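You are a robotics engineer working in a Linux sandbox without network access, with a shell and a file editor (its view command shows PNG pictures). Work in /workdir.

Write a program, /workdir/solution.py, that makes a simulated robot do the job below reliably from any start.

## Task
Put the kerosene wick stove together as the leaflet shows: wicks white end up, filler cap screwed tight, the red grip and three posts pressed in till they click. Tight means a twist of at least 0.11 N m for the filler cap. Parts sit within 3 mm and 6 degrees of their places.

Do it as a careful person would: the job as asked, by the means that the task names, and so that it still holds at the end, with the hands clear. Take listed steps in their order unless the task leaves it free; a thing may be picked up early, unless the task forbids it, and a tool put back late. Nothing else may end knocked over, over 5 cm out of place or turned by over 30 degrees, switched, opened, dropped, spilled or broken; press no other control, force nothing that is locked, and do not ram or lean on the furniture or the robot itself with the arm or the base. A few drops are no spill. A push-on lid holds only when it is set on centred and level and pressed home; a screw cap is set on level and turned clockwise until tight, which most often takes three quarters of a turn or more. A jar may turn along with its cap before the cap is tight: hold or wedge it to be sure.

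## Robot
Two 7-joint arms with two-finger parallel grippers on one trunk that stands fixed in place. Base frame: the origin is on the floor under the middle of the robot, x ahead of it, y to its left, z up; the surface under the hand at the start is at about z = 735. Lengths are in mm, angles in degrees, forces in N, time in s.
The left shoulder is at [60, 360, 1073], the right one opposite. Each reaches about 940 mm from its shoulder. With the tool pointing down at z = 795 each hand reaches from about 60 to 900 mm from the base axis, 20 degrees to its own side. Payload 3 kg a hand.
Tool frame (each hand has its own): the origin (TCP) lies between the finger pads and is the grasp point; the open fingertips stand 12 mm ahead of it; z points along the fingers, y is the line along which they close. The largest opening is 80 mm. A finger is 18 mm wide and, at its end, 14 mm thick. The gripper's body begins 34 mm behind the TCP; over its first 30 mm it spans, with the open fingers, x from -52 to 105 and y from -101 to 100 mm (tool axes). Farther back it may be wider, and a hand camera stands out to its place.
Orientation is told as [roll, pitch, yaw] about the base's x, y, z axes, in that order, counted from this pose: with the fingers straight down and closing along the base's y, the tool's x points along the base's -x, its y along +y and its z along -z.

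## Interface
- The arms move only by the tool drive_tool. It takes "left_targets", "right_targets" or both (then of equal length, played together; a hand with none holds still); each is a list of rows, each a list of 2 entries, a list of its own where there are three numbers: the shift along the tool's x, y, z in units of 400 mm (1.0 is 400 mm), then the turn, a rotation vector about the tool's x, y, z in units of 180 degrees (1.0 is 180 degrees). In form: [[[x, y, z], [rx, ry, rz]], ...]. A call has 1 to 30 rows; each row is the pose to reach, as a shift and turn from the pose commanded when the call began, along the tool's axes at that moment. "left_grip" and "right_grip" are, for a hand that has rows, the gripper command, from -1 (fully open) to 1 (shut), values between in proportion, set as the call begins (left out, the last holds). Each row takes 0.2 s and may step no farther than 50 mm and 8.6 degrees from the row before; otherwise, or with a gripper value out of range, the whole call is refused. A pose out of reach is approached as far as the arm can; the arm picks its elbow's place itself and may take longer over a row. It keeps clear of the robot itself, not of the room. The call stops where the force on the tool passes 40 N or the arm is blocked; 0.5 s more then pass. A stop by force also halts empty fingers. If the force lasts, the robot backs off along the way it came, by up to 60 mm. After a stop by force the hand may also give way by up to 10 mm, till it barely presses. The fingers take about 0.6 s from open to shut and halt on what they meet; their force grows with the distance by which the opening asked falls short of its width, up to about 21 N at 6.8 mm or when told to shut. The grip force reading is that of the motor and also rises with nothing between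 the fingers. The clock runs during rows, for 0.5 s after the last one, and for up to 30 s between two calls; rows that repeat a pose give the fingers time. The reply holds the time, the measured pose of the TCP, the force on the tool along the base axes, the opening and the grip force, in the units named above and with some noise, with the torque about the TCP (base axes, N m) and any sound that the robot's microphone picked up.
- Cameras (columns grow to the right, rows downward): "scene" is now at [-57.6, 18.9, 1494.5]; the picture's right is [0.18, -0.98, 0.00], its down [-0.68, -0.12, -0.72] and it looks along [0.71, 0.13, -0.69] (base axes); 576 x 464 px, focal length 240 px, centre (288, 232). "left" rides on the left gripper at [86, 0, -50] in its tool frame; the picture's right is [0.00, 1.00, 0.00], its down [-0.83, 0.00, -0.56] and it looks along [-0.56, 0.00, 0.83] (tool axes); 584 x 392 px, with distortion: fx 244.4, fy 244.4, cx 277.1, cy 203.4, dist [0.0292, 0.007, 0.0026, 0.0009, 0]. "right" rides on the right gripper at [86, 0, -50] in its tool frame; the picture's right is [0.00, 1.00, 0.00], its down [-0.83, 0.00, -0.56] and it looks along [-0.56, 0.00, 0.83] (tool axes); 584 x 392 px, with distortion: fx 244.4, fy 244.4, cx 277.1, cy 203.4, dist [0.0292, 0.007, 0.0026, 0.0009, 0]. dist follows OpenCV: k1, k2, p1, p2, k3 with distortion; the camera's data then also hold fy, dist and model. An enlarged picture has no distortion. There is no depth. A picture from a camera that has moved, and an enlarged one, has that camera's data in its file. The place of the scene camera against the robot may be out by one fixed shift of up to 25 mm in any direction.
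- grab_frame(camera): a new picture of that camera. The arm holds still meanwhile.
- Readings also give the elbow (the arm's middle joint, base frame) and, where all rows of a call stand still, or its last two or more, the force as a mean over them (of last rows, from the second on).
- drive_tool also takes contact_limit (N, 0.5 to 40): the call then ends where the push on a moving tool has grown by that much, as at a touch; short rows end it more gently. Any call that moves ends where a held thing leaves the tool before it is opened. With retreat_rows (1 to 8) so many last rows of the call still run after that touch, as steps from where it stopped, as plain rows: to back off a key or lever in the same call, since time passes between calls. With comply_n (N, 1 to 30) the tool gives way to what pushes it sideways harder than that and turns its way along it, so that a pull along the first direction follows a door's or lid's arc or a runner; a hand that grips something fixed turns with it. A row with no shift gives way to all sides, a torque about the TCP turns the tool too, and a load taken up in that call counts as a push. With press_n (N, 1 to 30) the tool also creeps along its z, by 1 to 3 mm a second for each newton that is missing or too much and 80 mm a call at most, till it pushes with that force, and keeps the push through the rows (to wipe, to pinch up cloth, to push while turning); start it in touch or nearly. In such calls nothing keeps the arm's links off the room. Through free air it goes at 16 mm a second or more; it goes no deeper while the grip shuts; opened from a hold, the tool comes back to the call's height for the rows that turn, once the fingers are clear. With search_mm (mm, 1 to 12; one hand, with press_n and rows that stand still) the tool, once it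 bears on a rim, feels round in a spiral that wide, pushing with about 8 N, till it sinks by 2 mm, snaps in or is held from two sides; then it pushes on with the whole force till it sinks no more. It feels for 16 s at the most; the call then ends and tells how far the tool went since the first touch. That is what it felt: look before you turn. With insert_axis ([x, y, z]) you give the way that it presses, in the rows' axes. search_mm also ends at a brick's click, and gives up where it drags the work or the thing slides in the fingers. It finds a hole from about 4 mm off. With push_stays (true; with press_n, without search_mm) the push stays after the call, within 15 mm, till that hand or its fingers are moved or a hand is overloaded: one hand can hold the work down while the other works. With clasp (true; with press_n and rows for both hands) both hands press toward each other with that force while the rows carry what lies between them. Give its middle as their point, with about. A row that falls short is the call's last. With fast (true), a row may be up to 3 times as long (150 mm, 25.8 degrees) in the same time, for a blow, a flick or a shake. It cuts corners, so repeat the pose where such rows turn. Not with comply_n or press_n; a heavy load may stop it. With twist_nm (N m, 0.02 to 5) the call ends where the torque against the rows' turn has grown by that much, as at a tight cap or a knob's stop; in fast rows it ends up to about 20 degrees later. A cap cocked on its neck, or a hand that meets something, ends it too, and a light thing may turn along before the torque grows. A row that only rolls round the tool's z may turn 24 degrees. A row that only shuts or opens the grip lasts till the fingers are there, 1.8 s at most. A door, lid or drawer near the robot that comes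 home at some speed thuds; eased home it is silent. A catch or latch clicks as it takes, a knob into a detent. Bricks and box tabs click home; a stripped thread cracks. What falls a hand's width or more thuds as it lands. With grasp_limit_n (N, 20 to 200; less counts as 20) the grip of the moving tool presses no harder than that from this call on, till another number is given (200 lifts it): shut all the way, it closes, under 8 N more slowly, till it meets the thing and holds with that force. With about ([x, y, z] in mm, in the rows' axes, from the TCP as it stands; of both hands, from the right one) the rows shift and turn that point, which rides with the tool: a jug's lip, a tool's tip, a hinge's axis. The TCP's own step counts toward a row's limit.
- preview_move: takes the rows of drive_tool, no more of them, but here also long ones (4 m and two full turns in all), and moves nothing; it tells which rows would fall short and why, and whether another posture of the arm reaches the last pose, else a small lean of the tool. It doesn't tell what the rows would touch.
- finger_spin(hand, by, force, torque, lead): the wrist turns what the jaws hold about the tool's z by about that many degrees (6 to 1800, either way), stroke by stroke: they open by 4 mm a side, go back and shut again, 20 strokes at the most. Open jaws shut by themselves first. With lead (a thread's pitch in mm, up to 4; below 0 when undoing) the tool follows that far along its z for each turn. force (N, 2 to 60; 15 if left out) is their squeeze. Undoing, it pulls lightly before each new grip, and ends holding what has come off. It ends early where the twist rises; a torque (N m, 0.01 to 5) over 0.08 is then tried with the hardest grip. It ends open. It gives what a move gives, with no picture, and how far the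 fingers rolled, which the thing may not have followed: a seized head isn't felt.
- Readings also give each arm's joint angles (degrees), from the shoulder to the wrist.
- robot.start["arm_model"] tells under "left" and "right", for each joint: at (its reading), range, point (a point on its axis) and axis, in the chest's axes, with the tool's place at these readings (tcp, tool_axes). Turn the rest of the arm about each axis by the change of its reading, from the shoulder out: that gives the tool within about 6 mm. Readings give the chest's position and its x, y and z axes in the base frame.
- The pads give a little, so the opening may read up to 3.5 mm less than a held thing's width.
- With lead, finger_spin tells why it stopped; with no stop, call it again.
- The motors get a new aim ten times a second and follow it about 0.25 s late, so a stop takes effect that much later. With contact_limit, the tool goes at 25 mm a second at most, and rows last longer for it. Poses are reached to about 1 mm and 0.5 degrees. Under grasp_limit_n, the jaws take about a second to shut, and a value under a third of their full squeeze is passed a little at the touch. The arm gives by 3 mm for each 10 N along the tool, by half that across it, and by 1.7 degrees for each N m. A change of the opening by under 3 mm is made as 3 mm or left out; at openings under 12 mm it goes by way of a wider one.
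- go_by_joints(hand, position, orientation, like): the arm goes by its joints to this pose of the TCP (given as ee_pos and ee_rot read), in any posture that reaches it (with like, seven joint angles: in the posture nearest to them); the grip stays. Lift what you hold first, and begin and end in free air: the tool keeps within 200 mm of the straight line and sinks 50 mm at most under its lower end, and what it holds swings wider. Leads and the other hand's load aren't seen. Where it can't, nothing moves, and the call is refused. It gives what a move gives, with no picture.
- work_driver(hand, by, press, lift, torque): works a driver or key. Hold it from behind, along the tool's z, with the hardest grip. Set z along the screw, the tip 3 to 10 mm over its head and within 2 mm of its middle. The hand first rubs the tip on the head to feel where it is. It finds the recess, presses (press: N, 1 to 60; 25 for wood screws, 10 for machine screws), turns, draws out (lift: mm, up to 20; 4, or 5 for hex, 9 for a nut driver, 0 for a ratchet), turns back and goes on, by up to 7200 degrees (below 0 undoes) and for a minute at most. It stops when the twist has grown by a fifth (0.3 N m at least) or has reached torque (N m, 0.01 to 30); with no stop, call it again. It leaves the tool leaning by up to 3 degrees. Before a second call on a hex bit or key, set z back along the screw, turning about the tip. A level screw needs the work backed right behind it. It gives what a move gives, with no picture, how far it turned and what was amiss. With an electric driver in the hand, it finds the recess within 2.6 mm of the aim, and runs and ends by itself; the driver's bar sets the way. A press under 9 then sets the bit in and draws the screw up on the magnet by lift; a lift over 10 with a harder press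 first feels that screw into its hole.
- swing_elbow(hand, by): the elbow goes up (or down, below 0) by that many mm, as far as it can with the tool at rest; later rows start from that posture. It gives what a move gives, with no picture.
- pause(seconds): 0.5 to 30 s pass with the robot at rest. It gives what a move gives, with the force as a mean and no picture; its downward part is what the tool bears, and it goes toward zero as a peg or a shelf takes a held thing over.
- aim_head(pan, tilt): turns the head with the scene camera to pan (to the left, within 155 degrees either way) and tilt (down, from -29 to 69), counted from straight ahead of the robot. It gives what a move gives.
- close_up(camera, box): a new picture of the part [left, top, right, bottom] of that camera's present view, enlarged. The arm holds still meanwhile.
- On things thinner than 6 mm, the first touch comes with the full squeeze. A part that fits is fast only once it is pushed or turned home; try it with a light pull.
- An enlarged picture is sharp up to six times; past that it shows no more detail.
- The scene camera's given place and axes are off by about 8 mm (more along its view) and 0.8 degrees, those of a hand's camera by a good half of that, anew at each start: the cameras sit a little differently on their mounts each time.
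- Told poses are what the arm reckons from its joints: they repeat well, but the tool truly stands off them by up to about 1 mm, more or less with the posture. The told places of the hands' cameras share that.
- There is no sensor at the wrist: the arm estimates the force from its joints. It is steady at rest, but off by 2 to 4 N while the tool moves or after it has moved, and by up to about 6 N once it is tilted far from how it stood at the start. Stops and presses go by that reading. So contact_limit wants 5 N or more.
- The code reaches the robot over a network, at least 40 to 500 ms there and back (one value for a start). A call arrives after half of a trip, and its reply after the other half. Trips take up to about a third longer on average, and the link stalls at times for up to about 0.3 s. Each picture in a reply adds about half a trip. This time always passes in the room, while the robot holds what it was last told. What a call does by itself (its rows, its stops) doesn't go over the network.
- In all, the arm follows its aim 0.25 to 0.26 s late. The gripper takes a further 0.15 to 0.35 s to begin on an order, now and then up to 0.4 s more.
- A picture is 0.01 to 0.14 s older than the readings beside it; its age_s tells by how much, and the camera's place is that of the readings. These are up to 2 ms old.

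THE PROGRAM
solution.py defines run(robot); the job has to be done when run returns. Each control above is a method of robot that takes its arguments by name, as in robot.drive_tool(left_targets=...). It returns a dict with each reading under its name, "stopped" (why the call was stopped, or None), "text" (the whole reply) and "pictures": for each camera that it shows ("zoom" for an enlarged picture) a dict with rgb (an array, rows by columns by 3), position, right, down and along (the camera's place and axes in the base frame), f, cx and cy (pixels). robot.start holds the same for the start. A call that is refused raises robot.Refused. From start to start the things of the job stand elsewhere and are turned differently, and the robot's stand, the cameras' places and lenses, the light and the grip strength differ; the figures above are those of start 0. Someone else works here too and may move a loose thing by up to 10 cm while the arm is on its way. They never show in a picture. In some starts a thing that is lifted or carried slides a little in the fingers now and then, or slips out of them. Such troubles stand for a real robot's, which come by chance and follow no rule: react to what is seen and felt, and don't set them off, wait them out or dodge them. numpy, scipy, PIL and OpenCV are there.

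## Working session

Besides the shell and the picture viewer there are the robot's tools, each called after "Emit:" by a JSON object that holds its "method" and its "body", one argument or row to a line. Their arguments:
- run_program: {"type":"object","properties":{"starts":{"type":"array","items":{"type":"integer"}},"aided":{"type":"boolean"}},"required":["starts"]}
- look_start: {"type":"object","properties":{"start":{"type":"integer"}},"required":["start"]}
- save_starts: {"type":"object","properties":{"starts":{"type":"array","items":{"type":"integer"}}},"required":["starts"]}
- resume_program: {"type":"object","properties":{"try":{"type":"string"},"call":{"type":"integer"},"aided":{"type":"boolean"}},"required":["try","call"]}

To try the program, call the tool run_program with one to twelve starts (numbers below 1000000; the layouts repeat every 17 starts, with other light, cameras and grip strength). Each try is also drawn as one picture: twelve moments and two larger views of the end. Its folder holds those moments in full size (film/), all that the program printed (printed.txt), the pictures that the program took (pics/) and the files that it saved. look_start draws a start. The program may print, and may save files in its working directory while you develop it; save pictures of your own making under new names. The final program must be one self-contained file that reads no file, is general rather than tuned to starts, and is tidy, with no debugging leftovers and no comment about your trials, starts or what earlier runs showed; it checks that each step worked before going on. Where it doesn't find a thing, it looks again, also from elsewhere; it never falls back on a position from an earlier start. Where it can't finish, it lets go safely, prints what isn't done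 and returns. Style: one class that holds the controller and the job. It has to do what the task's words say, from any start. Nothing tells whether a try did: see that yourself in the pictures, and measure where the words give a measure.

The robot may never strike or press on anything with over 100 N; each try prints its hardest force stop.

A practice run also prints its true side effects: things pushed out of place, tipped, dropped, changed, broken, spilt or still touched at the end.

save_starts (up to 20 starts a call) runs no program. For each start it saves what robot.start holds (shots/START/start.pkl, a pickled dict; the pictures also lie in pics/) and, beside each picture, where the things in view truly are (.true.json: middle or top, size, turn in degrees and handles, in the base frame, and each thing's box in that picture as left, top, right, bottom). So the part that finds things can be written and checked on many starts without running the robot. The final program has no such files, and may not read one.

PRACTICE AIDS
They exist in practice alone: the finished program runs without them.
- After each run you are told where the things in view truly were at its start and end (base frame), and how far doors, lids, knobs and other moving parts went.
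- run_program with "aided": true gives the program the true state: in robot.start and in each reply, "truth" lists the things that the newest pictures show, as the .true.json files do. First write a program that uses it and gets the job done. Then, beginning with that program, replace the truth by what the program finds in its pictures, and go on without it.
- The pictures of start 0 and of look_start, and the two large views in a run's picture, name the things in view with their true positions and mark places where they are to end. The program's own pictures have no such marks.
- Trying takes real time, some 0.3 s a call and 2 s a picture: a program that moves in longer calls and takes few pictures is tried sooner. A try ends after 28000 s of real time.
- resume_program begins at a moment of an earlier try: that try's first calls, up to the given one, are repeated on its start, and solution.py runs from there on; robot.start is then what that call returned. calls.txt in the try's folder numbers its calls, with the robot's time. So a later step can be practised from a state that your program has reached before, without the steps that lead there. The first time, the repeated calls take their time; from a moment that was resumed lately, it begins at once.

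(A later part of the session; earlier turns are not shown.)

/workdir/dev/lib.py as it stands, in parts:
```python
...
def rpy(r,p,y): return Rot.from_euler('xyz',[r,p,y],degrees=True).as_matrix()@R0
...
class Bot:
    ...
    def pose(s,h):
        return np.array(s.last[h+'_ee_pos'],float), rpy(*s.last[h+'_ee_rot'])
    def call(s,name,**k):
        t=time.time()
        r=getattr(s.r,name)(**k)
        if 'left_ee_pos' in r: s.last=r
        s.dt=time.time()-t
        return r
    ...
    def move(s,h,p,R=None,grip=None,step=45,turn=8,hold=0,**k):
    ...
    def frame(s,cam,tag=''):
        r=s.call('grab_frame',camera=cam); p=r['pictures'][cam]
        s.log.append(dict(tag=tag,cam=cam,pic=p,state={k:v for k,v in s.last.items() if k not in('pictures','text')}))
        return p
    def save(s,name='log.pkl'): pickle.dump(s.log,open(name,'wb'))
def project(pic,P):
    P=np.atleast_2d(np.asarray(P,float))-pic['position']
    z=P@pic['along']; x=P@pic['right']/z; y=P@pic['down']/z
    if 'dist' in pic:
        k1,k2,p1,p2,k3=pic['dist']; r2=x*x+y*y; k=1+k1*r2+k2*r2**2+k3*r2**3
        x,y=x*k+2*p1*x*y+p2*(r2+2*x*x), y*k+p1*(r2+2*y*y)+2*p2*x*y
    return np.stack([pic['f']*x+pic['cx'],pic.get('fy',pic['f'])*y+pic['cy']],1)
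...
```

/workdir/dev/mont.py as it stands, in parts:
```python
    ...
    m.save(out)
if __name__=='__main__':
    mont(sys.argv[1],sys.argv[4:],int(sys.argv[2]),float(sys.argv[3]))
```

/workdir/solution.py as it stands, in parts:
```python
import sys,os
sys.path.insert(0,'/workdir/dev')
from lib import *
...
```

Emit:
{"method": "run_program", "body": {
  "starts": [0]
}}

```text
start 0: the program ran to its end; ended at 59 s after 46 calls; force stops 0; side effects: none; picture: runs/005_start0/film.png
truly, at the start (base frame, mm): wick tube middle [691.0, -17.0, 770.0], turned -178.0 degrees; wick tube middle [615.0, -67.0, 758.0], turned 42.0 degrees; wick tube middle [726.0, -90.0, 770.0], turned 87.0 degrees; wick tube middle [718.0, -133.0, 770.0], turned 162.0 degrees; wick tube middle [667.0, -326.0, 770.0], turned 119.0 degrees; wick tube middle [754.0, -241.0, 770.0], turned -4.0 degrees; narrow pierced sleeve middle [807.0, 280.0, 789.0], turned -90.0 degrees; wide pierced sleeve middle [899.0, -297.0, 792.0], turned -115.0 degrees; burner drum middle [842.0, -125.0, 801.0], turned -90.0 degrees; flame spreader middle [677.0, 240.0, 760.0], turned -90.0 degrees; pan support middle [692.0, 456.0, 757.0], turned -80.0 degrees; filler cap middle [667.0, 175.0, 756.0], turned 166.0 degrees; wick raiser grip middle [662.0, 28.0, 757.0], turned -114.0 degrees; stove post middle [727.0, -175.0, 814.0], turned -90.0 degrees; stove post middle [727.0, -220.0, 814.0], turned -90.0 degrees; stove post middle [727.0, -265.0, 814.0], turned -90.0 degrees
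truly, at the end (base frame, mm): wick tube middle [691.0, -17.0, 770.0], turned -178.0 degrees; wick tube middle [615.0, -67.0, 758.0], turned 42.0 degrees; wick tube middle [726.0, -90.0, 770.0], turned 87.0 degrees; wick tube middle [718.0, -133.0, 770.0], turned 162.0 degrees; wick tube middle [754.0, -241.0, 770.0], turned -4.0 degrees; narrow pierced sleeve middle [807.0, 280.0, 789.0], turned -90.0 degrees; wide pierced sleeve middle [899.0, -297.0, 792.0], turned -115.0 degrees; burner drum middle [842.0, -125.0, 801.0], turned -90.0 degrees; flame spreader middle [677.0, 240.0, 760.0], turned -90.0 degrees; pan support middle [692.0, 456.0, 757.0], turned -80.0 degrees; filler cap middle [667.0, 175.0, 756.0], turned 166.0 degrees; wick raiser grip middle [662.0, 28.0, 757.0], turned -114.0 degrees; stove post middle [727.0, -175.0, 814.0], turned -90.0 degrees; stove post middle [727.0, -220.0, 814.0], turned -90.0 degrees; stove post middle [727.0, -265.0, 814.0], turned -90.0 degrees; stove work board middle [797.0, 90.0, 753.0], turned -90.0 degrees
.3, 0.9, 1.9] op 80.0 t 12.9 real 4.4 None []
move right [ 450 -300 1100] [0. 0. 0.] err [ 0.5 -0.2  0.2] [ 0.  -0.2  0. ] F [0.7, 1.7, 0.4] op 80.0 t 15.7 real 4.9 None []
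move left [ 500  230 1100] [0. 0. 0.] err [ 0.5 -0.1  0. ] [-0.1  0.1 -0.2] F [0.2, -1.6, 0.5] op 80.0 t 19.2 real 7.9 None []
move left [771.8 100.  975. ] [0. 0. 0.] err [-1.2 -0.1  0.5] [-0.2  0.1 -0.2] F [0.5, -0.2, -1.4] op 80.0 t 22.3 real 7.7 None []
move left [793.3  53.9 975. ] [ 0.  0. 50.] err [ 1.2  0.  -1.4] [-0.01  0.14  0.1 ] F [-1.9, 0.7, 0.1] op 80.0 t 25.5 real 5.1 None []
move left [793.3 146.1 975. ] [  0.   0. -50.] err [-0.3 -0.9 -0.2] [ 0.35 -0.1  -0.3 ] F [0.2, 0.5, -0.8] op 80.0 t 29.2 real 7.2 None []
move left [831.9 100.  985.6] [ 0. 20.  0.] err [-29.7  33.9  -7.9] [ -6.08 -13.73 -35.87] F [-0.3, -2.0, -0.5] op 80.0 t 31.1 real 4.0 None []
move left [719.  100.  944.5] [  0. -20.   0.] err [ 0.4 -0.4  0.8] [-0.38  0.1   0.36] F [2.1, 0.4, 0.0] op 80.0 t 33.7 real 3.6 None []
move left [ 734.3  100.  1071.9] [  0. -30.   0.] err [-0.2 -0.1  0.4] [ 0.43 -0.   -0.25] F [1.2, 1.9, 1.6] op 80.0 t 35.5 real 2.1 None []
move left [627.  250.  914.5] [  0. -20.   0.] err [-0.7 -1.  -1.5] [-0.38 -0.4  -0.24] F [2.4, 0.2, 0.7] op 80.0 t 38.1 real 4.7 None []
move left [579.  456.  894.5] [  0. -20.   0.] err [-0.5  0.5  1.4] [0.  0.2 0. ] F [2.1, -0.5, 0.6] op 80.0 t 40.3 real 4.8 None []
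move left [739.9 250.  955.6] [ 0. 20.  0.] err [ 1.3  0.4 -0.2] [0.28 0.1  0.1 ] F [0.7, 0.2, 0.8] op 80.0 t 42.6 real 5.1 None []
move left [691.9 456.  935.6] [ 0. 20.  0.] err [-0.3 -0.3 -1.2] [-0.19  0.1   0.17] F [-0.8, -1.7, -0.3] op 80.0 t 44.8 real 4.8 None []
move left [ 500  330 1100] [0. 0. 0.] err [ 0.   0.  -0.2] [ 0.1 -0.2  0.2] F [0.5, 0.8, -0.7] op 80.0 t 47.3 real 3.3 None []
move right [ 554.6 -200.   957.8] [  0. -20.   0.] err [-0.8 -0.1  0.4] [ 0.28 -0.1  -0.1 ] F [1.9, 1.8, 0.6] op 80.0 t 49.4 real 2.7 None []
move right [ 700.2 -200.   975.4] [  0. -20.   0.] err [0.8 0.1 0.2] [-0.38  0.4  -0.04] F [0.7, 1.9, -0.2] op 80.0 t 51.2 real 3.3 None []
move right [ 690.  -200.  1014.4] [ 0. 20.  0.] err [-0.6  0.  -0.2] [ 0.19 -0.4   0.13] F [-0.6, 0.3, 0.4] op 80.0 t 53.5 real 2.9 None []
move right [ 852.7 -200.  1043.5] [ 0. 20.  0.] err [-98.9  -0.2 -18.7] [ 0.19 -0.2   0.13] F [-1.3, -0.2, 1.7] op 80.0 t 55.4 real 2.4 None []
move right [610.8   0.  842.2] [  0. -35.   0.] err [ 0.3  0.6 -0.2] [ 0.  -0.   0.1] F [2.5, 2.5, -0.8] op 80.0 t 58.8 real 4.3 None []
```

```bash
cd /workdir; cat > dev/show.py <<'E'
import sys,pickle,numpy as np,cv2
sys.path.insert(0,'/workdir/dev')
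from lib import *
def sheet(ims,out,cols=2,scale=1.0):
    ims=[cv2.resize(i,None,fx=scale,fy=scale,interpolation=cv2.INTER_CUBIC) if scale!=1 else i for i in ims]
    h=max(i.shape[0] for i in ims); w=max(i.shape[1] for i in ims); rows=(len(ims)+cols-1)//cols
    m=np.zeros((h*rows,w*cols,3),np.uint8)
    for k,i in enumerate(ims): m[(k//cols)*h:(k//cols)*h+i.shape[0],(k%cols)*w:(k%cols)*w+i.shape[1]]=i
    cv2.imwrite(out,m[...,::-1])
def load(run): return pickle.load(open(run+'/log.pkl','rb'))
def lab(im,t):
    im=np.ascontiguousarray(im).copy(); cv2.putText(im,t,(3,14),cv2.FONT_HERSHEY_SIMPLEX,.5,(255,0,255),1); return im
def rect(pic,o,u,v,ru,rv,s=3,grid=10):
    """resample a picture on the plane o+a*u+b*v"""
    a=np.arange(ru[0],ru[1],1/s); b=np.arange(rv[0],rv[1],1/s); A,B=np.meshgrid(a,b)
    P=np.asarray(o,float)+A.reshape(-1,1)*np.asarray(u,float)+B.reshape(-1,1)*np.asarray(v,float)
    uv=project(pic,P).astype(np.float32).reshape(*A.shape,2)
    im=cv2.remap(np.ascontiguousarray(pic['rgb']),uv[...,0]-.5,uv[...,1]-.5,cv2.INTER_CUBIC)
    if grid:
        ov=im.copy()
        for g in np.arange(np.ceil(ru[0]/grid)*grid,ru[1],grid):
            x=int(round((g-ru[0])*s)); cv2.line(ov,(x,0),(x,im.shape[0]),(0,255,255),1)
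            if g%(2*grid)==0: cv2.putText(im,'%d'%g,(x+1,10),0,.35,(255,0,0),1);cv2.putText(ov,'%d'%g,(x+1,10),0,.35,(255,0,0),1)
        for g in np.arange(np.ceil(rv[0]/grid)*grid,rv[1],grid):
            y=int(round((g-rv[0])*s)); cv2.line(ov,(0,y),(im.shape[1],y),(0,255,255),1)
            if g%(2*grid)==0: cv2.putText(im,'%d'%g,(1,y-1),0,.35,(255,0,0),1);cv2.putText(ov,'%d'%g,(1,y-1),0,.35,(255,0,0),1)
        im=cv2.addWeighted(im,.75,ov,.25,0)
    return im
if __name__=='__main__':
    L=load(sys.argv[1]); idx=[int(a) for a in sys.argv[4:]] or range(len(L))
    sheet([lab(L[i]['pic']['rgb'],f"{i} {L[i]['tag']}") for i in idx],'tmp/a.png',int(sys.argv[2]),float(sys.argv[3]))
E
python3 - <<'E'
import sys; sys.path.insert(0,'dev')
from show import *
L=load('runs/005_start0'); print([(i,l['tag']) for i,l in enumerate(L)])
def tool(l): return np.array(l['state']['right_ee_pos']),rpy(*l['state']['right_ee_rot'])
p,R=tool(L[2]); a=rect(L[2]['pic'],p,R[:,0],R[:,2],(-110,130),(-190,30),3)
p,R=tool(L[3]); b=rect(L[3]['pic'],p,R[:,1],R[:,2],(-120,120),(-190,30),3)
p,R=tool(L[4]); c=rect(L[4]['pic'],p,R[:,1],R[:,2],(-60,60),(-50,22),6,5)
sheet([a,b,c,cv2.resize(L[5]['pic']['rgb'],None,fx=1.2,fy=1.2)],'tmp/a.png',2)
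E
```

```text
[(0, 'leaf'), (1, 'leaf'), (2, 'gside'), (3, 'gfront'), (4, 'gfinger'), (5, 'gfinger2'), (6, 'own'), (7, 'tank'), (8, 'tank'), (9, 'tank'), (10, 'tank'), (11, 'tank'), (12, 'leaf'), (13, 'leaf'), (14, 'small'), (15, 'pan'), (16, 'small'), (17, 'pan'), (18, 'posts'), (19, 'drum'), (20, 'posts'), (21, 'drum'), (22, 'wick')]
```

View /workdir/tmp/a.png

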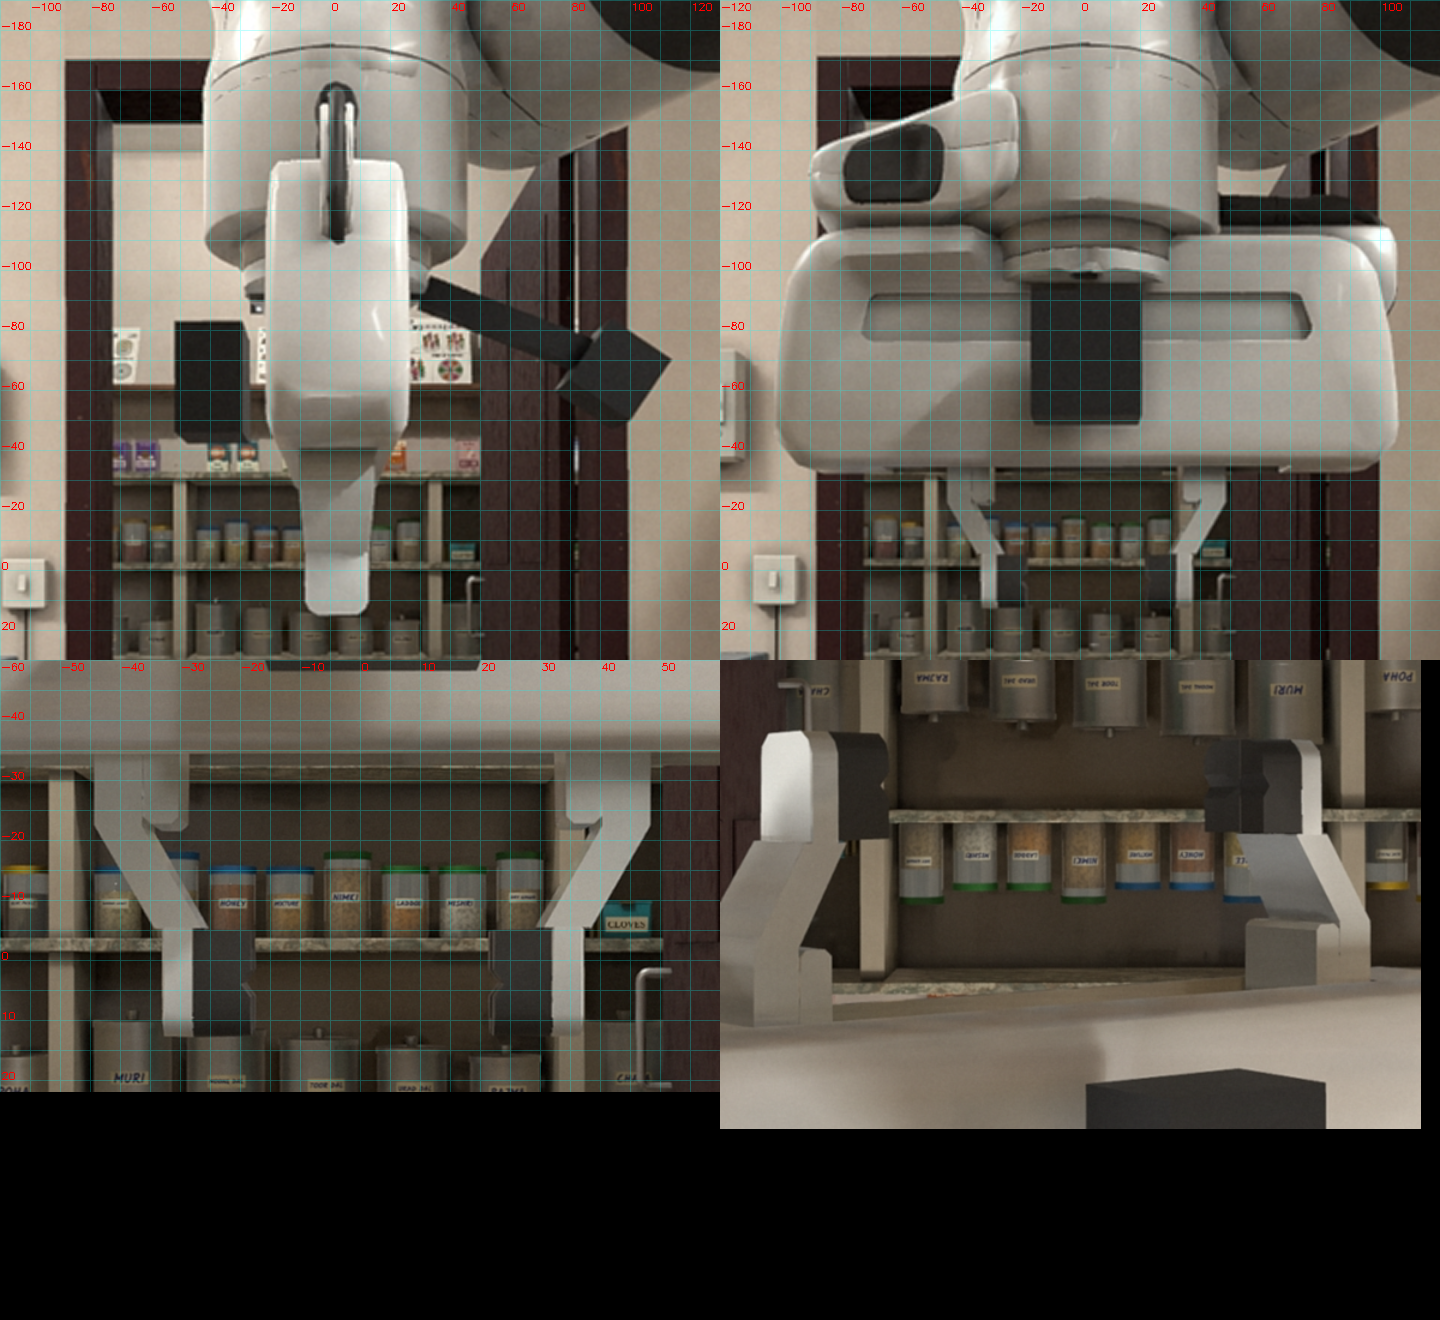

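```bash
cd /workdir; python3 - <<'E'
import sys; sys.path.insert(0,'dev')
from show import *
L=load('runs/005_start0')
sheet([L[0]['pic']['rgb'],L[1]['pic']['rgb'],L[12]['pic']['rgb'][::-1,::-1],L[13]['pic']['rgb'][::-1,::-1]],'tmp/a.png',2,1.2)
sheet([lab(L[i]['pic']['rgb'],str(i)) for i in (7,8,9,11)],'tmp/b.png',2,1.3)
E
```

```text
(no output)
```

View /workdir/tmp/a.png

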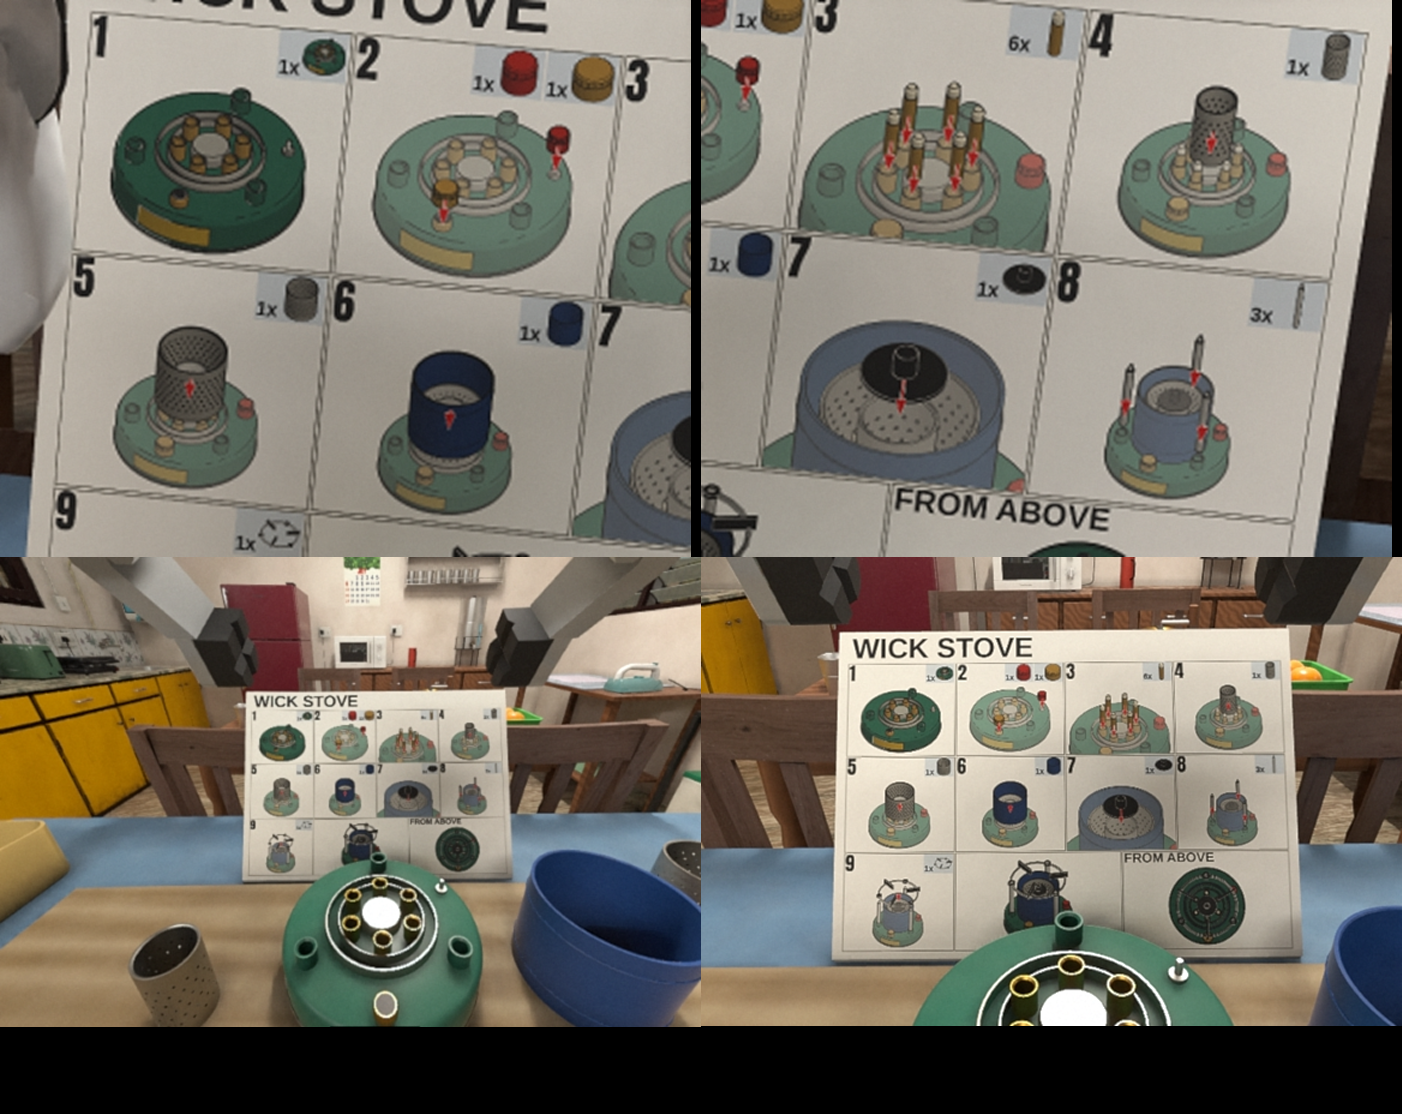

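View /workdir/tmp/b.png

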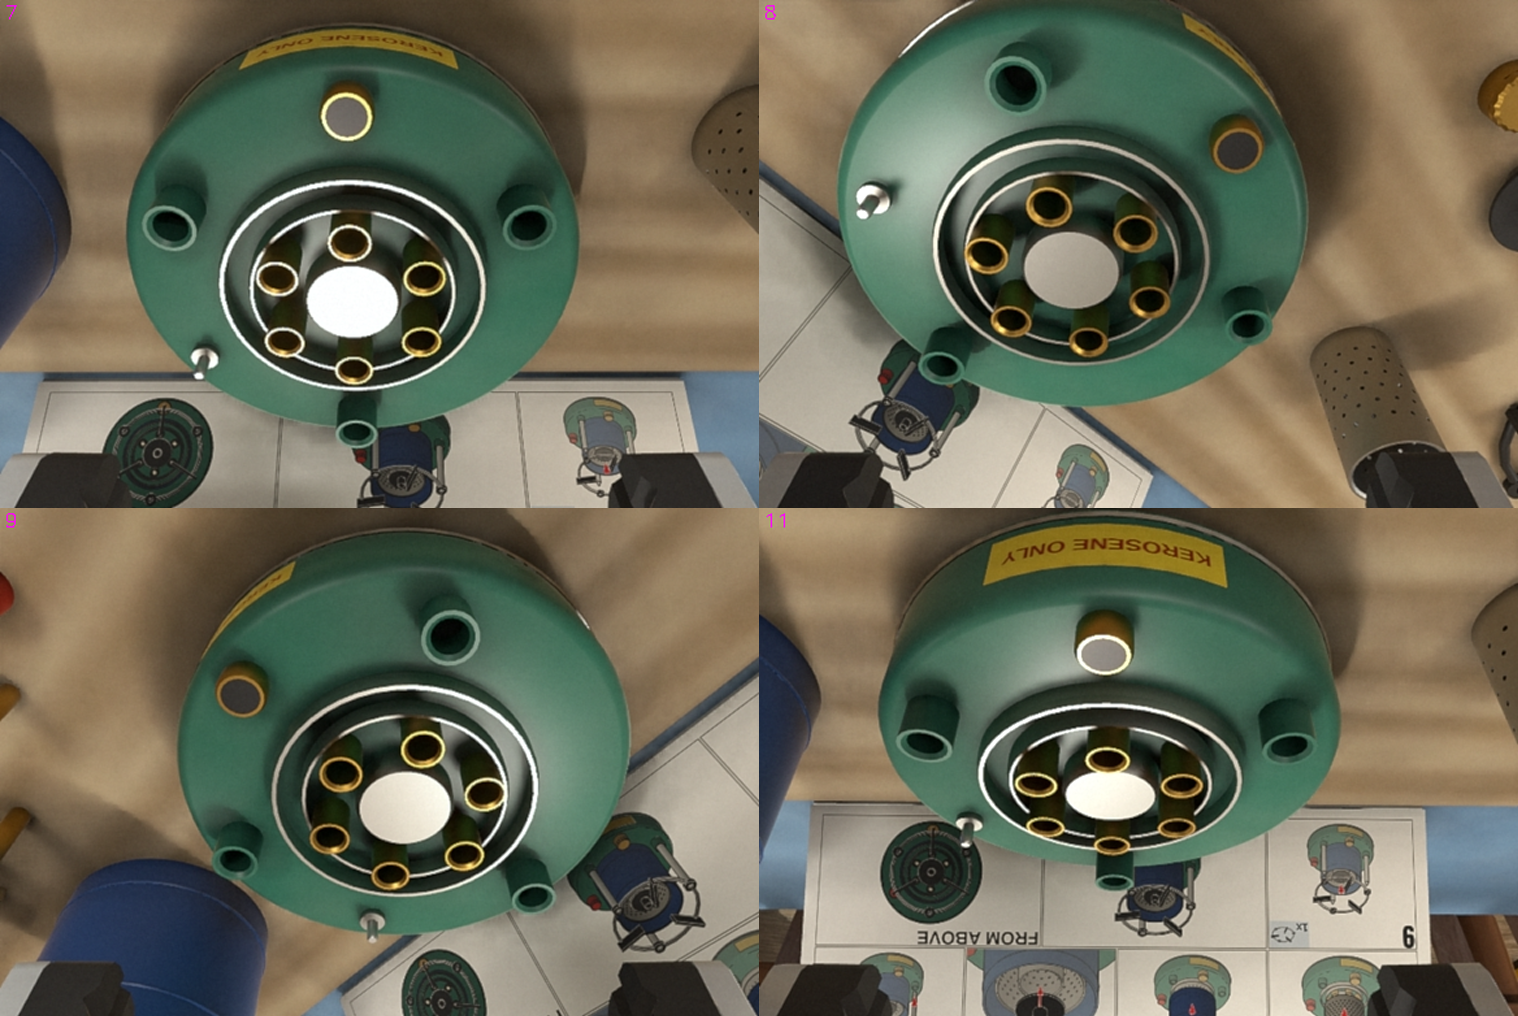

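```bash
cd /workdir; cat > dev/ba0.py <<'E'
import sys; sys.path.insert(0,'dev')
from show import *
from scipy.optimize import least_squares
L=load('runs/005_start0')
names=['neck','pR','pL','pF','w0','w1','w2','w3','w4','w5','boss','spin']
obs={7:((0,0),[(346.5,116),(170,227),(528,226),(357,433),(349,242),(276,278),(286,342),(353,370),(421,341),(424,277),(352,302),(199,376)]),
8:((759,0),[(1237,149),(1017,84),(1249,325),(943,366),(1135,232),(1048,206),(987,255),(1011,321),(1088,341),(1150,302),(1071,270),(863,214)]),
9:((0,509),[(240,695),(235,860),(450,637),(532,898),(341,772),(329,838),(390,875),(464,854),(485,793),(423,748),(405,807),(372,939)]),
11:((759,509),[(1103,654),(925,742),(1287,743),(1114,881),(1108,759),(1035,783),(1046,827),(1112,845),(1177,827),(1182,784),(1110,796),(964,845)])}
def corr(pic,c):
    C=np.stack([pic['right'],pic['down'],pic['along']],1); D=C@Rot.from_rotvec(c[3:],degrees=True).as_matrix()
    return dict(pic,position=pic['position']+C@c[:3],right=D[:,0],down=D[:,1],along=D[:,2])
def res(x):
    P=x[6:].reshape(-1,3); r=[x[:3]/4*.5,x[3:6]/.4*.5]
    for i,(o,pts) in obs.items():
        uv=(np.array(pts)+.5-o)/1.3
        r.append((project(corr(L[i]['pic'],x[:6]),P)-uv).ravel())
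    return np.concatenate(r)
if __name__=='__main__':
    s=least_squares(res,np.r_[np.zeros(6),np.tile([832,100,810],12)])
    print(s.x[:6].round(2),np.std(s.fun))
    P=s.x[6:].reshape(-1,3); c=P[10]
    for n,p in zip(names,P): d=p-c; print(n,p.round(1),'r %.1f ang %.1f'%(np.hypot(*d[:2]),np.degrees(np.arctan2(d[1],d[0]))))
    for i in (7,8): print({k:v for k,v in L[i]['pic'].items() if k!='rgb'}, L[i]['state']['left_ee_pos'],L[i]['state']['left_ee_rot'])
E
python3 dev/ba0.py; python3 dev/show.py runs/005_start0 3 1 14 15 18 16 17 20 19 21 22
```

```text
[ 1.58 -0.71  1.16 -0.01  0.04  0.47] 0.47569391478436424
neck [772.5  89.6 806.5] r 87.0 ang 179.6
pR [816.6  16.8 810.8] r 83.8 ang -120.8
pL [818.2 161.5 810.6] r 83.6 ang 119.6
pF [942.4  88.3 811.6] r 82.9 ang -0.4
w0 [823.6  89.3 813.5] r 35.9 ang 179.4
w1 [841.2  57.6 813.8] r 36.2 ang -120.3
w2 [876.7  58.1 814.4] r 35.3 ang -60.7
w3 [895.3  88.6 813.9] r 35.9 ang -0.4
w4 [877.7 119.9 813.8] r 36.0 ang 59.5
w5 [841.6 120.3 813.9] r 36.1 ang 119.6
boss [859.5  88.9 807.8] r 0.0 ang 0.0
spin [901.8  13.6 810.4] r 86.4 ang -60.7
{'position': array([ 685.1,  100.2, 1026.8]), 'right': array([ 0.0048,  1.    , -0.0033]), 'down': array([ 0.8275, -0.0021,  0.5615]), 'along': array([ 0.5614, -0.0054, -0.8275]), 'f': 478.2, 'cx': 290.8, 'cy': 194.4, 'age_s': 0.024} [770.6, 99.9, 975.5] [-0.2, 0.1, -0.2]
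{'position': array([ 739.8,  -12.8, 1024.7]), 'right': array([-0.7669,  0.6419,  0.0019]), 'down': array([0.532 , 0.634 , 0.5613]), 'along': array([ 0.359 ,  0.4315, -0.8276]), 'f': 473.5, 'cx': 291.4, 'cy': 195.4, 'age_s': 0.021} [794.5, 53.9, 973.6] [0.1, 0.1, 50.1]
```

View /workdir/tmp/a.png

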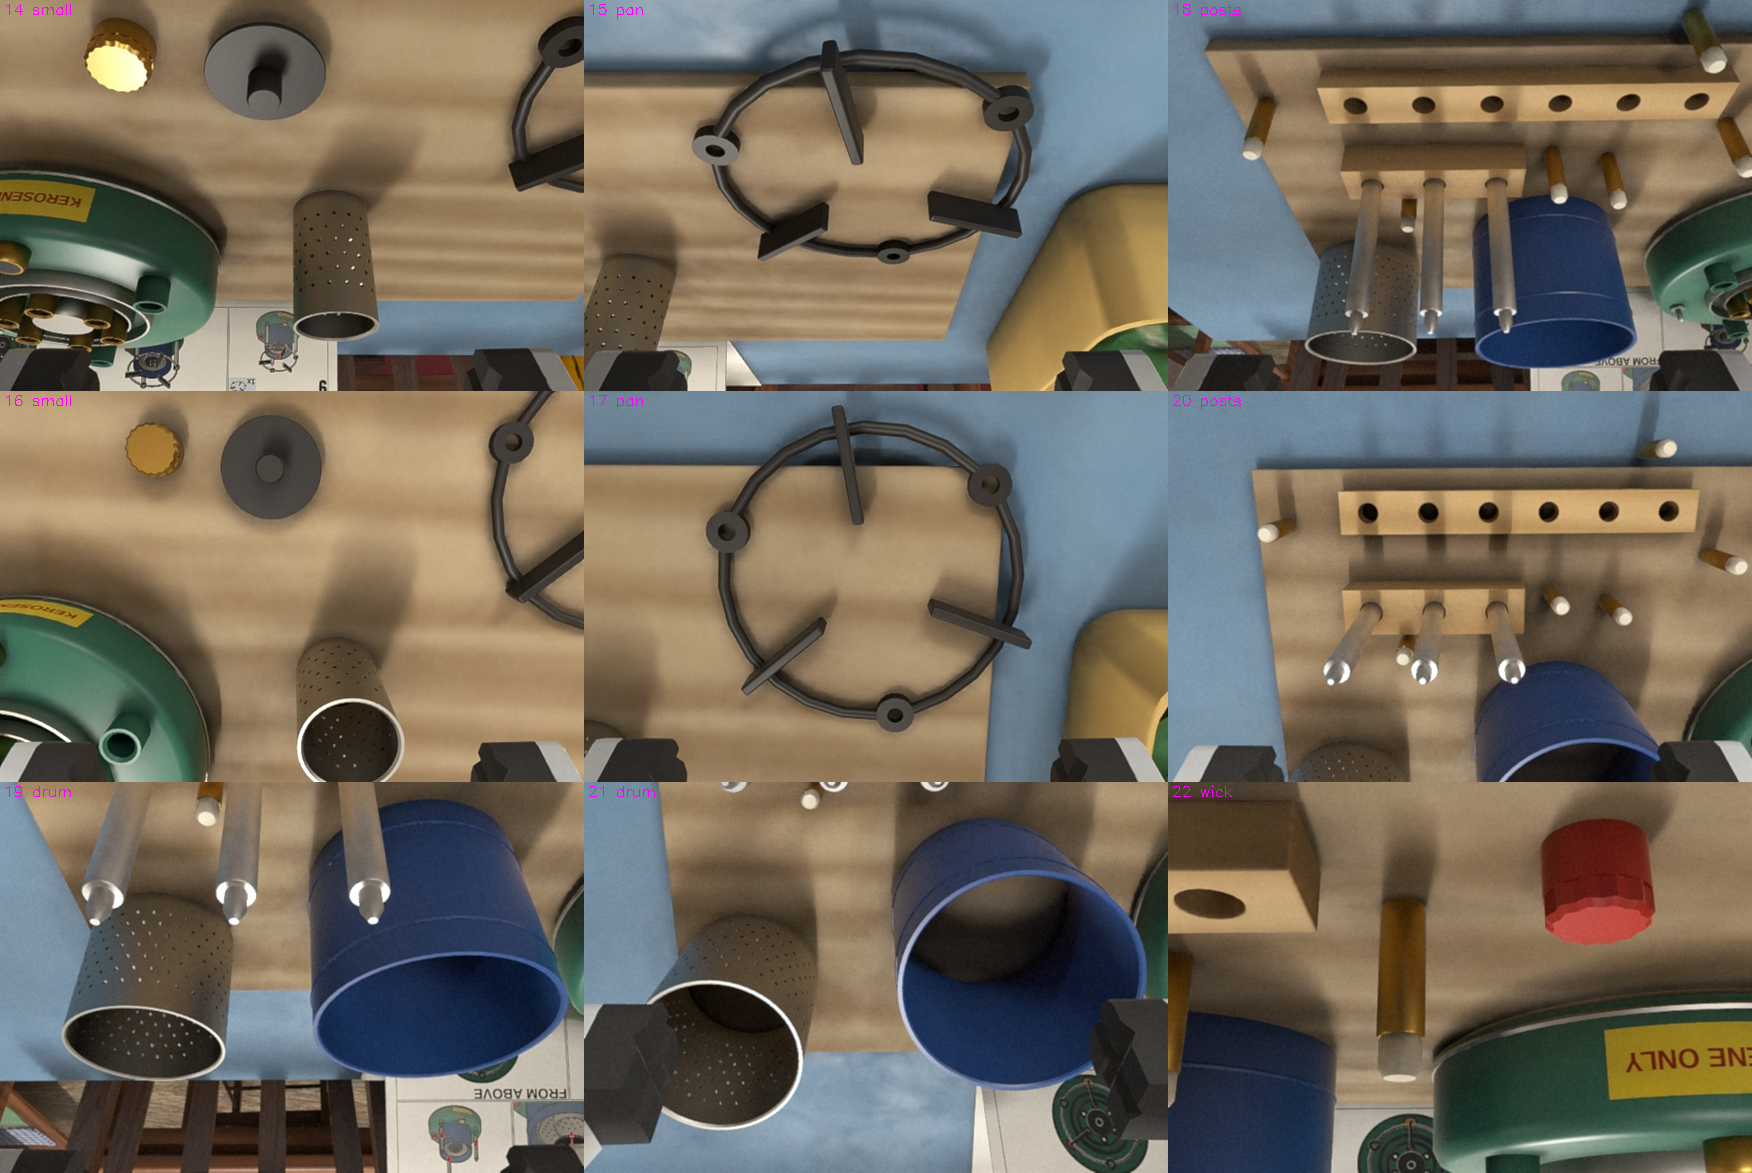

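```bash
cd /workdir; cat > dev/kin.py <<'E'
import numpy as np,pickle
from scipy.spatial.transform import Rotation as Rot
def fk(m,q):
    R=np.eye(3); t=np.zeros(3); pts=[];axs=[]
    for a0,p,ax,a in zip(m['at'],m['point'],m['axis'],q):
        p=np.array(p); ax=np.array(ax)/np.linalg.norm(ax)
        pts.append(R@p+t); axs.append(R@ax)
        Q=Rot.from_rotvec(ax*np.radians(a-a0)).as_matrix()
        t=R@(p-Q@p)+t; R=R@Q
    return R@np.array(m['tcp'])+t+[0,0,1073],R@np.array(m['tool_axes']).T,np.array(pts)+[0,0,1073],np.array(axs)
if __name__=='__main__':
    np.set_printoptions(precision=3,suppress=True)
    m=pickle.load(open('shots/0/start.pkl','rb'))['arm_model']
    for h in m:
        print(h,m[h]['range']); 
        for x in fk(m[h],np.zeros(7)): print(x)
E
python3 dev/kin.py
cat > solution.py <<'E'
import sys,os
sys.path.insert(0,'/workdir/dev')
from lib import *
def run(robot):
    b=Bot(robot)
    def truth(names=('board','tank','stove')):
        for t in b.last.get('truth',[]) if isinstance(b.last.get('truth',[]),list) else b.last['truth']['things']:
            if 'post' not in t['name'] and any(n in t['name'] for n in names): print('   T',t)
    print(type(robot.start['truth']), [t['name'] for t in robot.start['truth']])
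    for th in (0,20,40,53):
      for tgt in ([900,15,815],[941,90,905],[991,140,905]):
        p,R=b.pose('left'); d=np.array(tgt)-[60,360,0]; yaw=np.degrees(np.arctan2(d[1],d[0]))
        Q=rpy(0,-th,yaw)
        r=robot.preview_move(left_targets=[[(R.T@(np.array(tgt)-p)/400).tolist(),(Rot.from_matrix(R.T@Q).as_rotvec(degrees=True)/180).tolist()]])
        print(th,tgt,{k:v for k,v in r.items() if k!='pictures'})
    b.move('left',[700,90,900],rpy(0,-30,0),grip=0)
    r=b.call('grab_frame',camera='left'); print([t['name'] for t in r['truth']]); print([t for t in r['truth'] if 'board' in t['name'] or 'tank' in t['name']])
    b.move('left',[690,90,800],rpy(0,-40,0),grip=1)
    b.move('left',[735,90,775],rpy(0,-40,0))
    b.frame('left')
    b.move('left',[765,90,775],contact_limit=25,step=5)
    b.frame('left'); 
    r=b.call('grab_frame',camera='scene'); print([t for t in r['truth'] if 'board' in t['name'] or 'tank' in t['name']])
    b.move('left',[690,120,830],rpy(0,0,0))
    b.move('left',[595,120,830],rpy(0,0,0))
    b.move('left',[595,120,751],rpy(0,0,0))
    b.frame('left')
    b.move('left',[635,120,751],contact_limit=35,step=5)
    b.frame('left')
    r=b.call('grab_frame',camera='scene'); print([t for t in r['truth'] if 'board' in t['name'] or 'tank' in t['name']])
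    b.move('left',[595,120,900],rpy(0,0,0))
    b.save()
E
```

```text
left [[-164.0, 164.0], [-99.0, 99.0], [-164.0, 164.0], [6.0, 174.0], [-164.0, 164.0], [-33.0, 179.0], [-209.0, 119.0]]
[ -27.99   359.924 1980.105]
[[ 1.  0. -0.]
 [-0.  1. -0.]
 [ 0.  0.  1.]]
[[  60.     360.    1073.   ]
 [  60.     360.    1073.   ]
 [  59.958  360.01  1388.998]
 [ 142.481  359.963 1389.05 ]
 [  60.013  360.    1773.111]
 [  60.013  360.    1773.111]
 [ -27.975  359.972 1880.105]]
[[ 0.  0. -1.]
 [-0.  1.  0.]
 [ 0. -0. -1.]
 [ 0.  1.  0.]
 [ 0.  0. -1.]
 [ 0.  1.  0.]
 [ 0.  0. -1.]]
right [[-164.0, 164.0], [-99.0, 99.0], [-164.0, 164.0], [6.0, 174.0], [-164.0, 164.0], [-33.0, 179.0], [-209.0, 119.0]]
[ -28.036 -359.975 1980.079]
[[ 1.  0.  0.]
 [-0.  1.  0.]
 [-0. -0.  1.]]
[[  60.    -360.    1073.   ]
 [  60.    -360.    1073.   ]
 [  59.975 -359.977 1388.956]
 [ 142.473 -360.029 1389.005]
 [  59.97  -360.026 1773.043]
 [  59.97  -360.026 1773.043]
 [ -27.979 -359.995 1880.079]]
[[ 0.  0.  1.]
 [ 0.  1.  0.]
 [ 0. -0.  1.]
 [ 0.  1. -0.]
 [ 0.  0.  1.]
 [ 0.  1. -0.]
 [ 0.  0.  1.]]
```

Emit:
{"method": "run_program", "body": {
  "starts": [0],
  "aided": true
}}

```text
start 0: the program ran to its end; ended at 22 s after 28 calls; force stops 0; side effects: none; picture: runs/006_start0/film.png
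truly, at the start (base frame, mm): wick tube middle [691.0, -17.0, 770.0], turned -178.0 degrees; wick tube middle [615.0, -67.0, 758.0], turned 42.0 degrees; wick tube middle [726.0, -90.0, 770.0], turned 87.0 degrees; wick tube middle [718.0, -133.0, 770.0], turned 162.0 degrees; wick tube middle [667.0, -326.0, 770.0], turned 119.0 degrees; wick tube middle [754.0, -241.0, 770.0], turned -4.0 degrees; narrow pierced sleeve middle [807.0, 280.0, 789.0], turned -90.0 degrees; wide pierced sleeve middle [899.0, -297.0, 792.0], turned -115.0 degrees; burner drum middle [842.0, -125.0, 801.0], turned -90.0 degrees; flame spreader middle [677.0, 240.0, 760.0], turned -90.0 degrees; pan support middle [692.0, 456.0, 757.0], turned -80.0 degrees; filler cap middle [667.0, 175.0, 756.0], turned 166.0 degrees; wick raiser grip middle [662.0, 28.0, 757.0], turned -114.0 degrees; stove post middle [727.0, -175.0, 814.0], turned -90.0 degrees; stove post middle [727.0, -220.0, 814.0], turned -90.0 degrees; stove post middle [727.0, -265.0, 814.0], turned -90.0 degrees
truly, at the end (base frame, mm): wick tube middle [703.0, -17.0, 770.0], turned -179.0 degrees; wick tube middle [615.0, -67.0, 758.0], turned 42.0 degrees; wick tube middle [737.0, -91.0, 770.0], turned 87.0 degrees; wick tube middle [728.0, -134.0, 770.0], turned 162.0 degrees; wick tube middle [675.0, -326.0, 770.0], turned 119.0 degrees; wick tube middle [763.0, -242.0, 770.0], turned -5.0 degrees; narrow pierced sleeve middle [821.0, 278.0, 789.0], turned -91.0 degrees; wide pierced sleeve middle [907.0, -299.0, 792.0], turned -115.0 degrees; burner drum middle [852.0, -127.0, 801.0], turned -91.0 degrees; flame spreader middle [691.0, 240.0, 760.0], turned -91.0 degrees; pan support middle [708.0, 456.0,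 757.0], turned -80.0 degrees; filler cap middle [681.0, 175.0, 756.0], turned 166.0 degrees; wick raiser grip middle [674.0, 28.0, 757.0], turned -114.0 degrees; stove post middle [737.0, -176.0, 814.0], turned -91.0 degrees; stove post middle [736.0, -221.0, 814.0], turned -91.0 degrees; stove post middle [736.0, -266.0, 814.0], turned -91.0 degrees
: [692.0, 456.0, 757.0], 'size': [177.0, 190.0, 23.0], 'yaw': -80.0, 'tilt': 0, 'foot_top_z': [746.0, 769.0]}, {'name': 'filler cap', 'centre': [667.0, 175.0, 756.0], 'size': [29.0, 29.0, 18.0], 'yaw': 166.0, 'tilt': 0, 'foot_top_z': [747.0, 764.0]}, {'name': 'wick raiser grip', 'centre': [662.0, 28.0, 757.0], 'size': [24.0, 24.0, 20.0], 'yaw': -114.0, 'tilt': 0, 'foot_top_z': [747.0, 766.0]}, {'name': 'stove post', 'centre': [727.0, -175.0, 814.0], 'size': [14.0, 14.0, 134.0], 'yaw': -90.0, 'tilt': 0, 'foot_top_z': [747.0, 881.0]}, {'name': 'stove post', 'centre': [727.0, -220.0, 814.0], 'size': [14.0, 14.0, 134.0], 'yaw': -90.0, 'tilt': 0, 'foot_top_z': [747.0, 881.0]}, {'name': 'stove post', 'centre': [727.0, -265.0, 814.0], 'size': [14.0, 14.0, 134.0], 'yaw': -90.0, 'tilt': 0, 'foot_top_z': [747.0, 881.0]}]}
move left [700  90 900] [  0. -30.   0.] err [ 0.   0.1 -0.1] [0.17 0.   0.2 ] F [0.7, 2.6, 1.6] op 40.0 t 4.8 real 2.8 None []
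['wick tube', 'wick tube', 'wick tube', 'wick tube', 'wick tube', 'wick tube', 'narrow pierced sleeve', 'wide pierced sleeve', 'burner drum', 'flame spreader', 'pan support', 'filler cap', 'wick raiser grip', 'stove post', 'stove post', 'stove post']
[]
move left [690  90 800] [  0. -40.   0.] err [ 0.3  1.1 -0.5] [ 0.  -0.1  0. ] F [-0.2, 0.4, -0.3] op 0.0 t 7.2 real 3.4 None []
move left [735  90 775] [  0. -40.   0.] err [-1.1 -1.2  0.7] [ 0.   0.  -0.1] F [-1.3, -0.6, 1.1] op 0.0 t 8.4 real 1.6 None []
move left [765  90 775] [  0.  -40.   -0.1] err [ 0.   1.1 -0.6] [0. 0. 0.] F [-4.0, -0.7, 2.6] op 0.0 t 10.8 real 8.1 None []
[{'name': 'stove work board', 'centre': [797.0, 90.0, 753.0], 'size': [880.0, 340.0, 37.0], 'yaw': -90.0, 'tilt': 0, 'foot_top_z': [735.0, 772.0]}, {'name': 'stove tank', 'centre': [886.0, 90.0, 782.0], 'size': [212.0, 212.0, 70.0], 'yaw': -92.0, 'tilt': 0, 'foot_top_z': [747.0, 817.0]}]
move left [690 120 830] [0. 0. 0.] err [ 0.4 -1.2  0. ] [-0.2 -0.1 -0.2] F [2.2, -0.7, -1.1] op 0.0 t 14.2 real 5.5 None []
move left [595 120 830] [0. 0. 0.] err [0.3 0.2 0.2] [0.2 0.1 0.2] F [3.1, 2.1, -1.0] op 0.0 t 15.5 real 1.7 None []
move left [595 120 751] [0. 0. 0.] err [ 0.3 -1.3  0.2] [-0.2  0.1 -0.3] F [0.4, 1.9, -0.6] op 0.0 t 16.6 real 1.5 None []
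move left [635 120 751] [-0.2  0.1 -0.3] err [-4.6  0.1 -0.6] [ 0.1  0.3 -0.1] F [-13.8, 1.8, 5.8] op 0.0 t 19.3 real 8.9 None []
[]
move left [595 120 900] [0. 0. 0.] err [ 3.3  1.  -0.7] [ 0.  -0.1  0.1] F [2.1, 0.4, -1.1] op 0.0 t 21.5 real 6.0 None []
```

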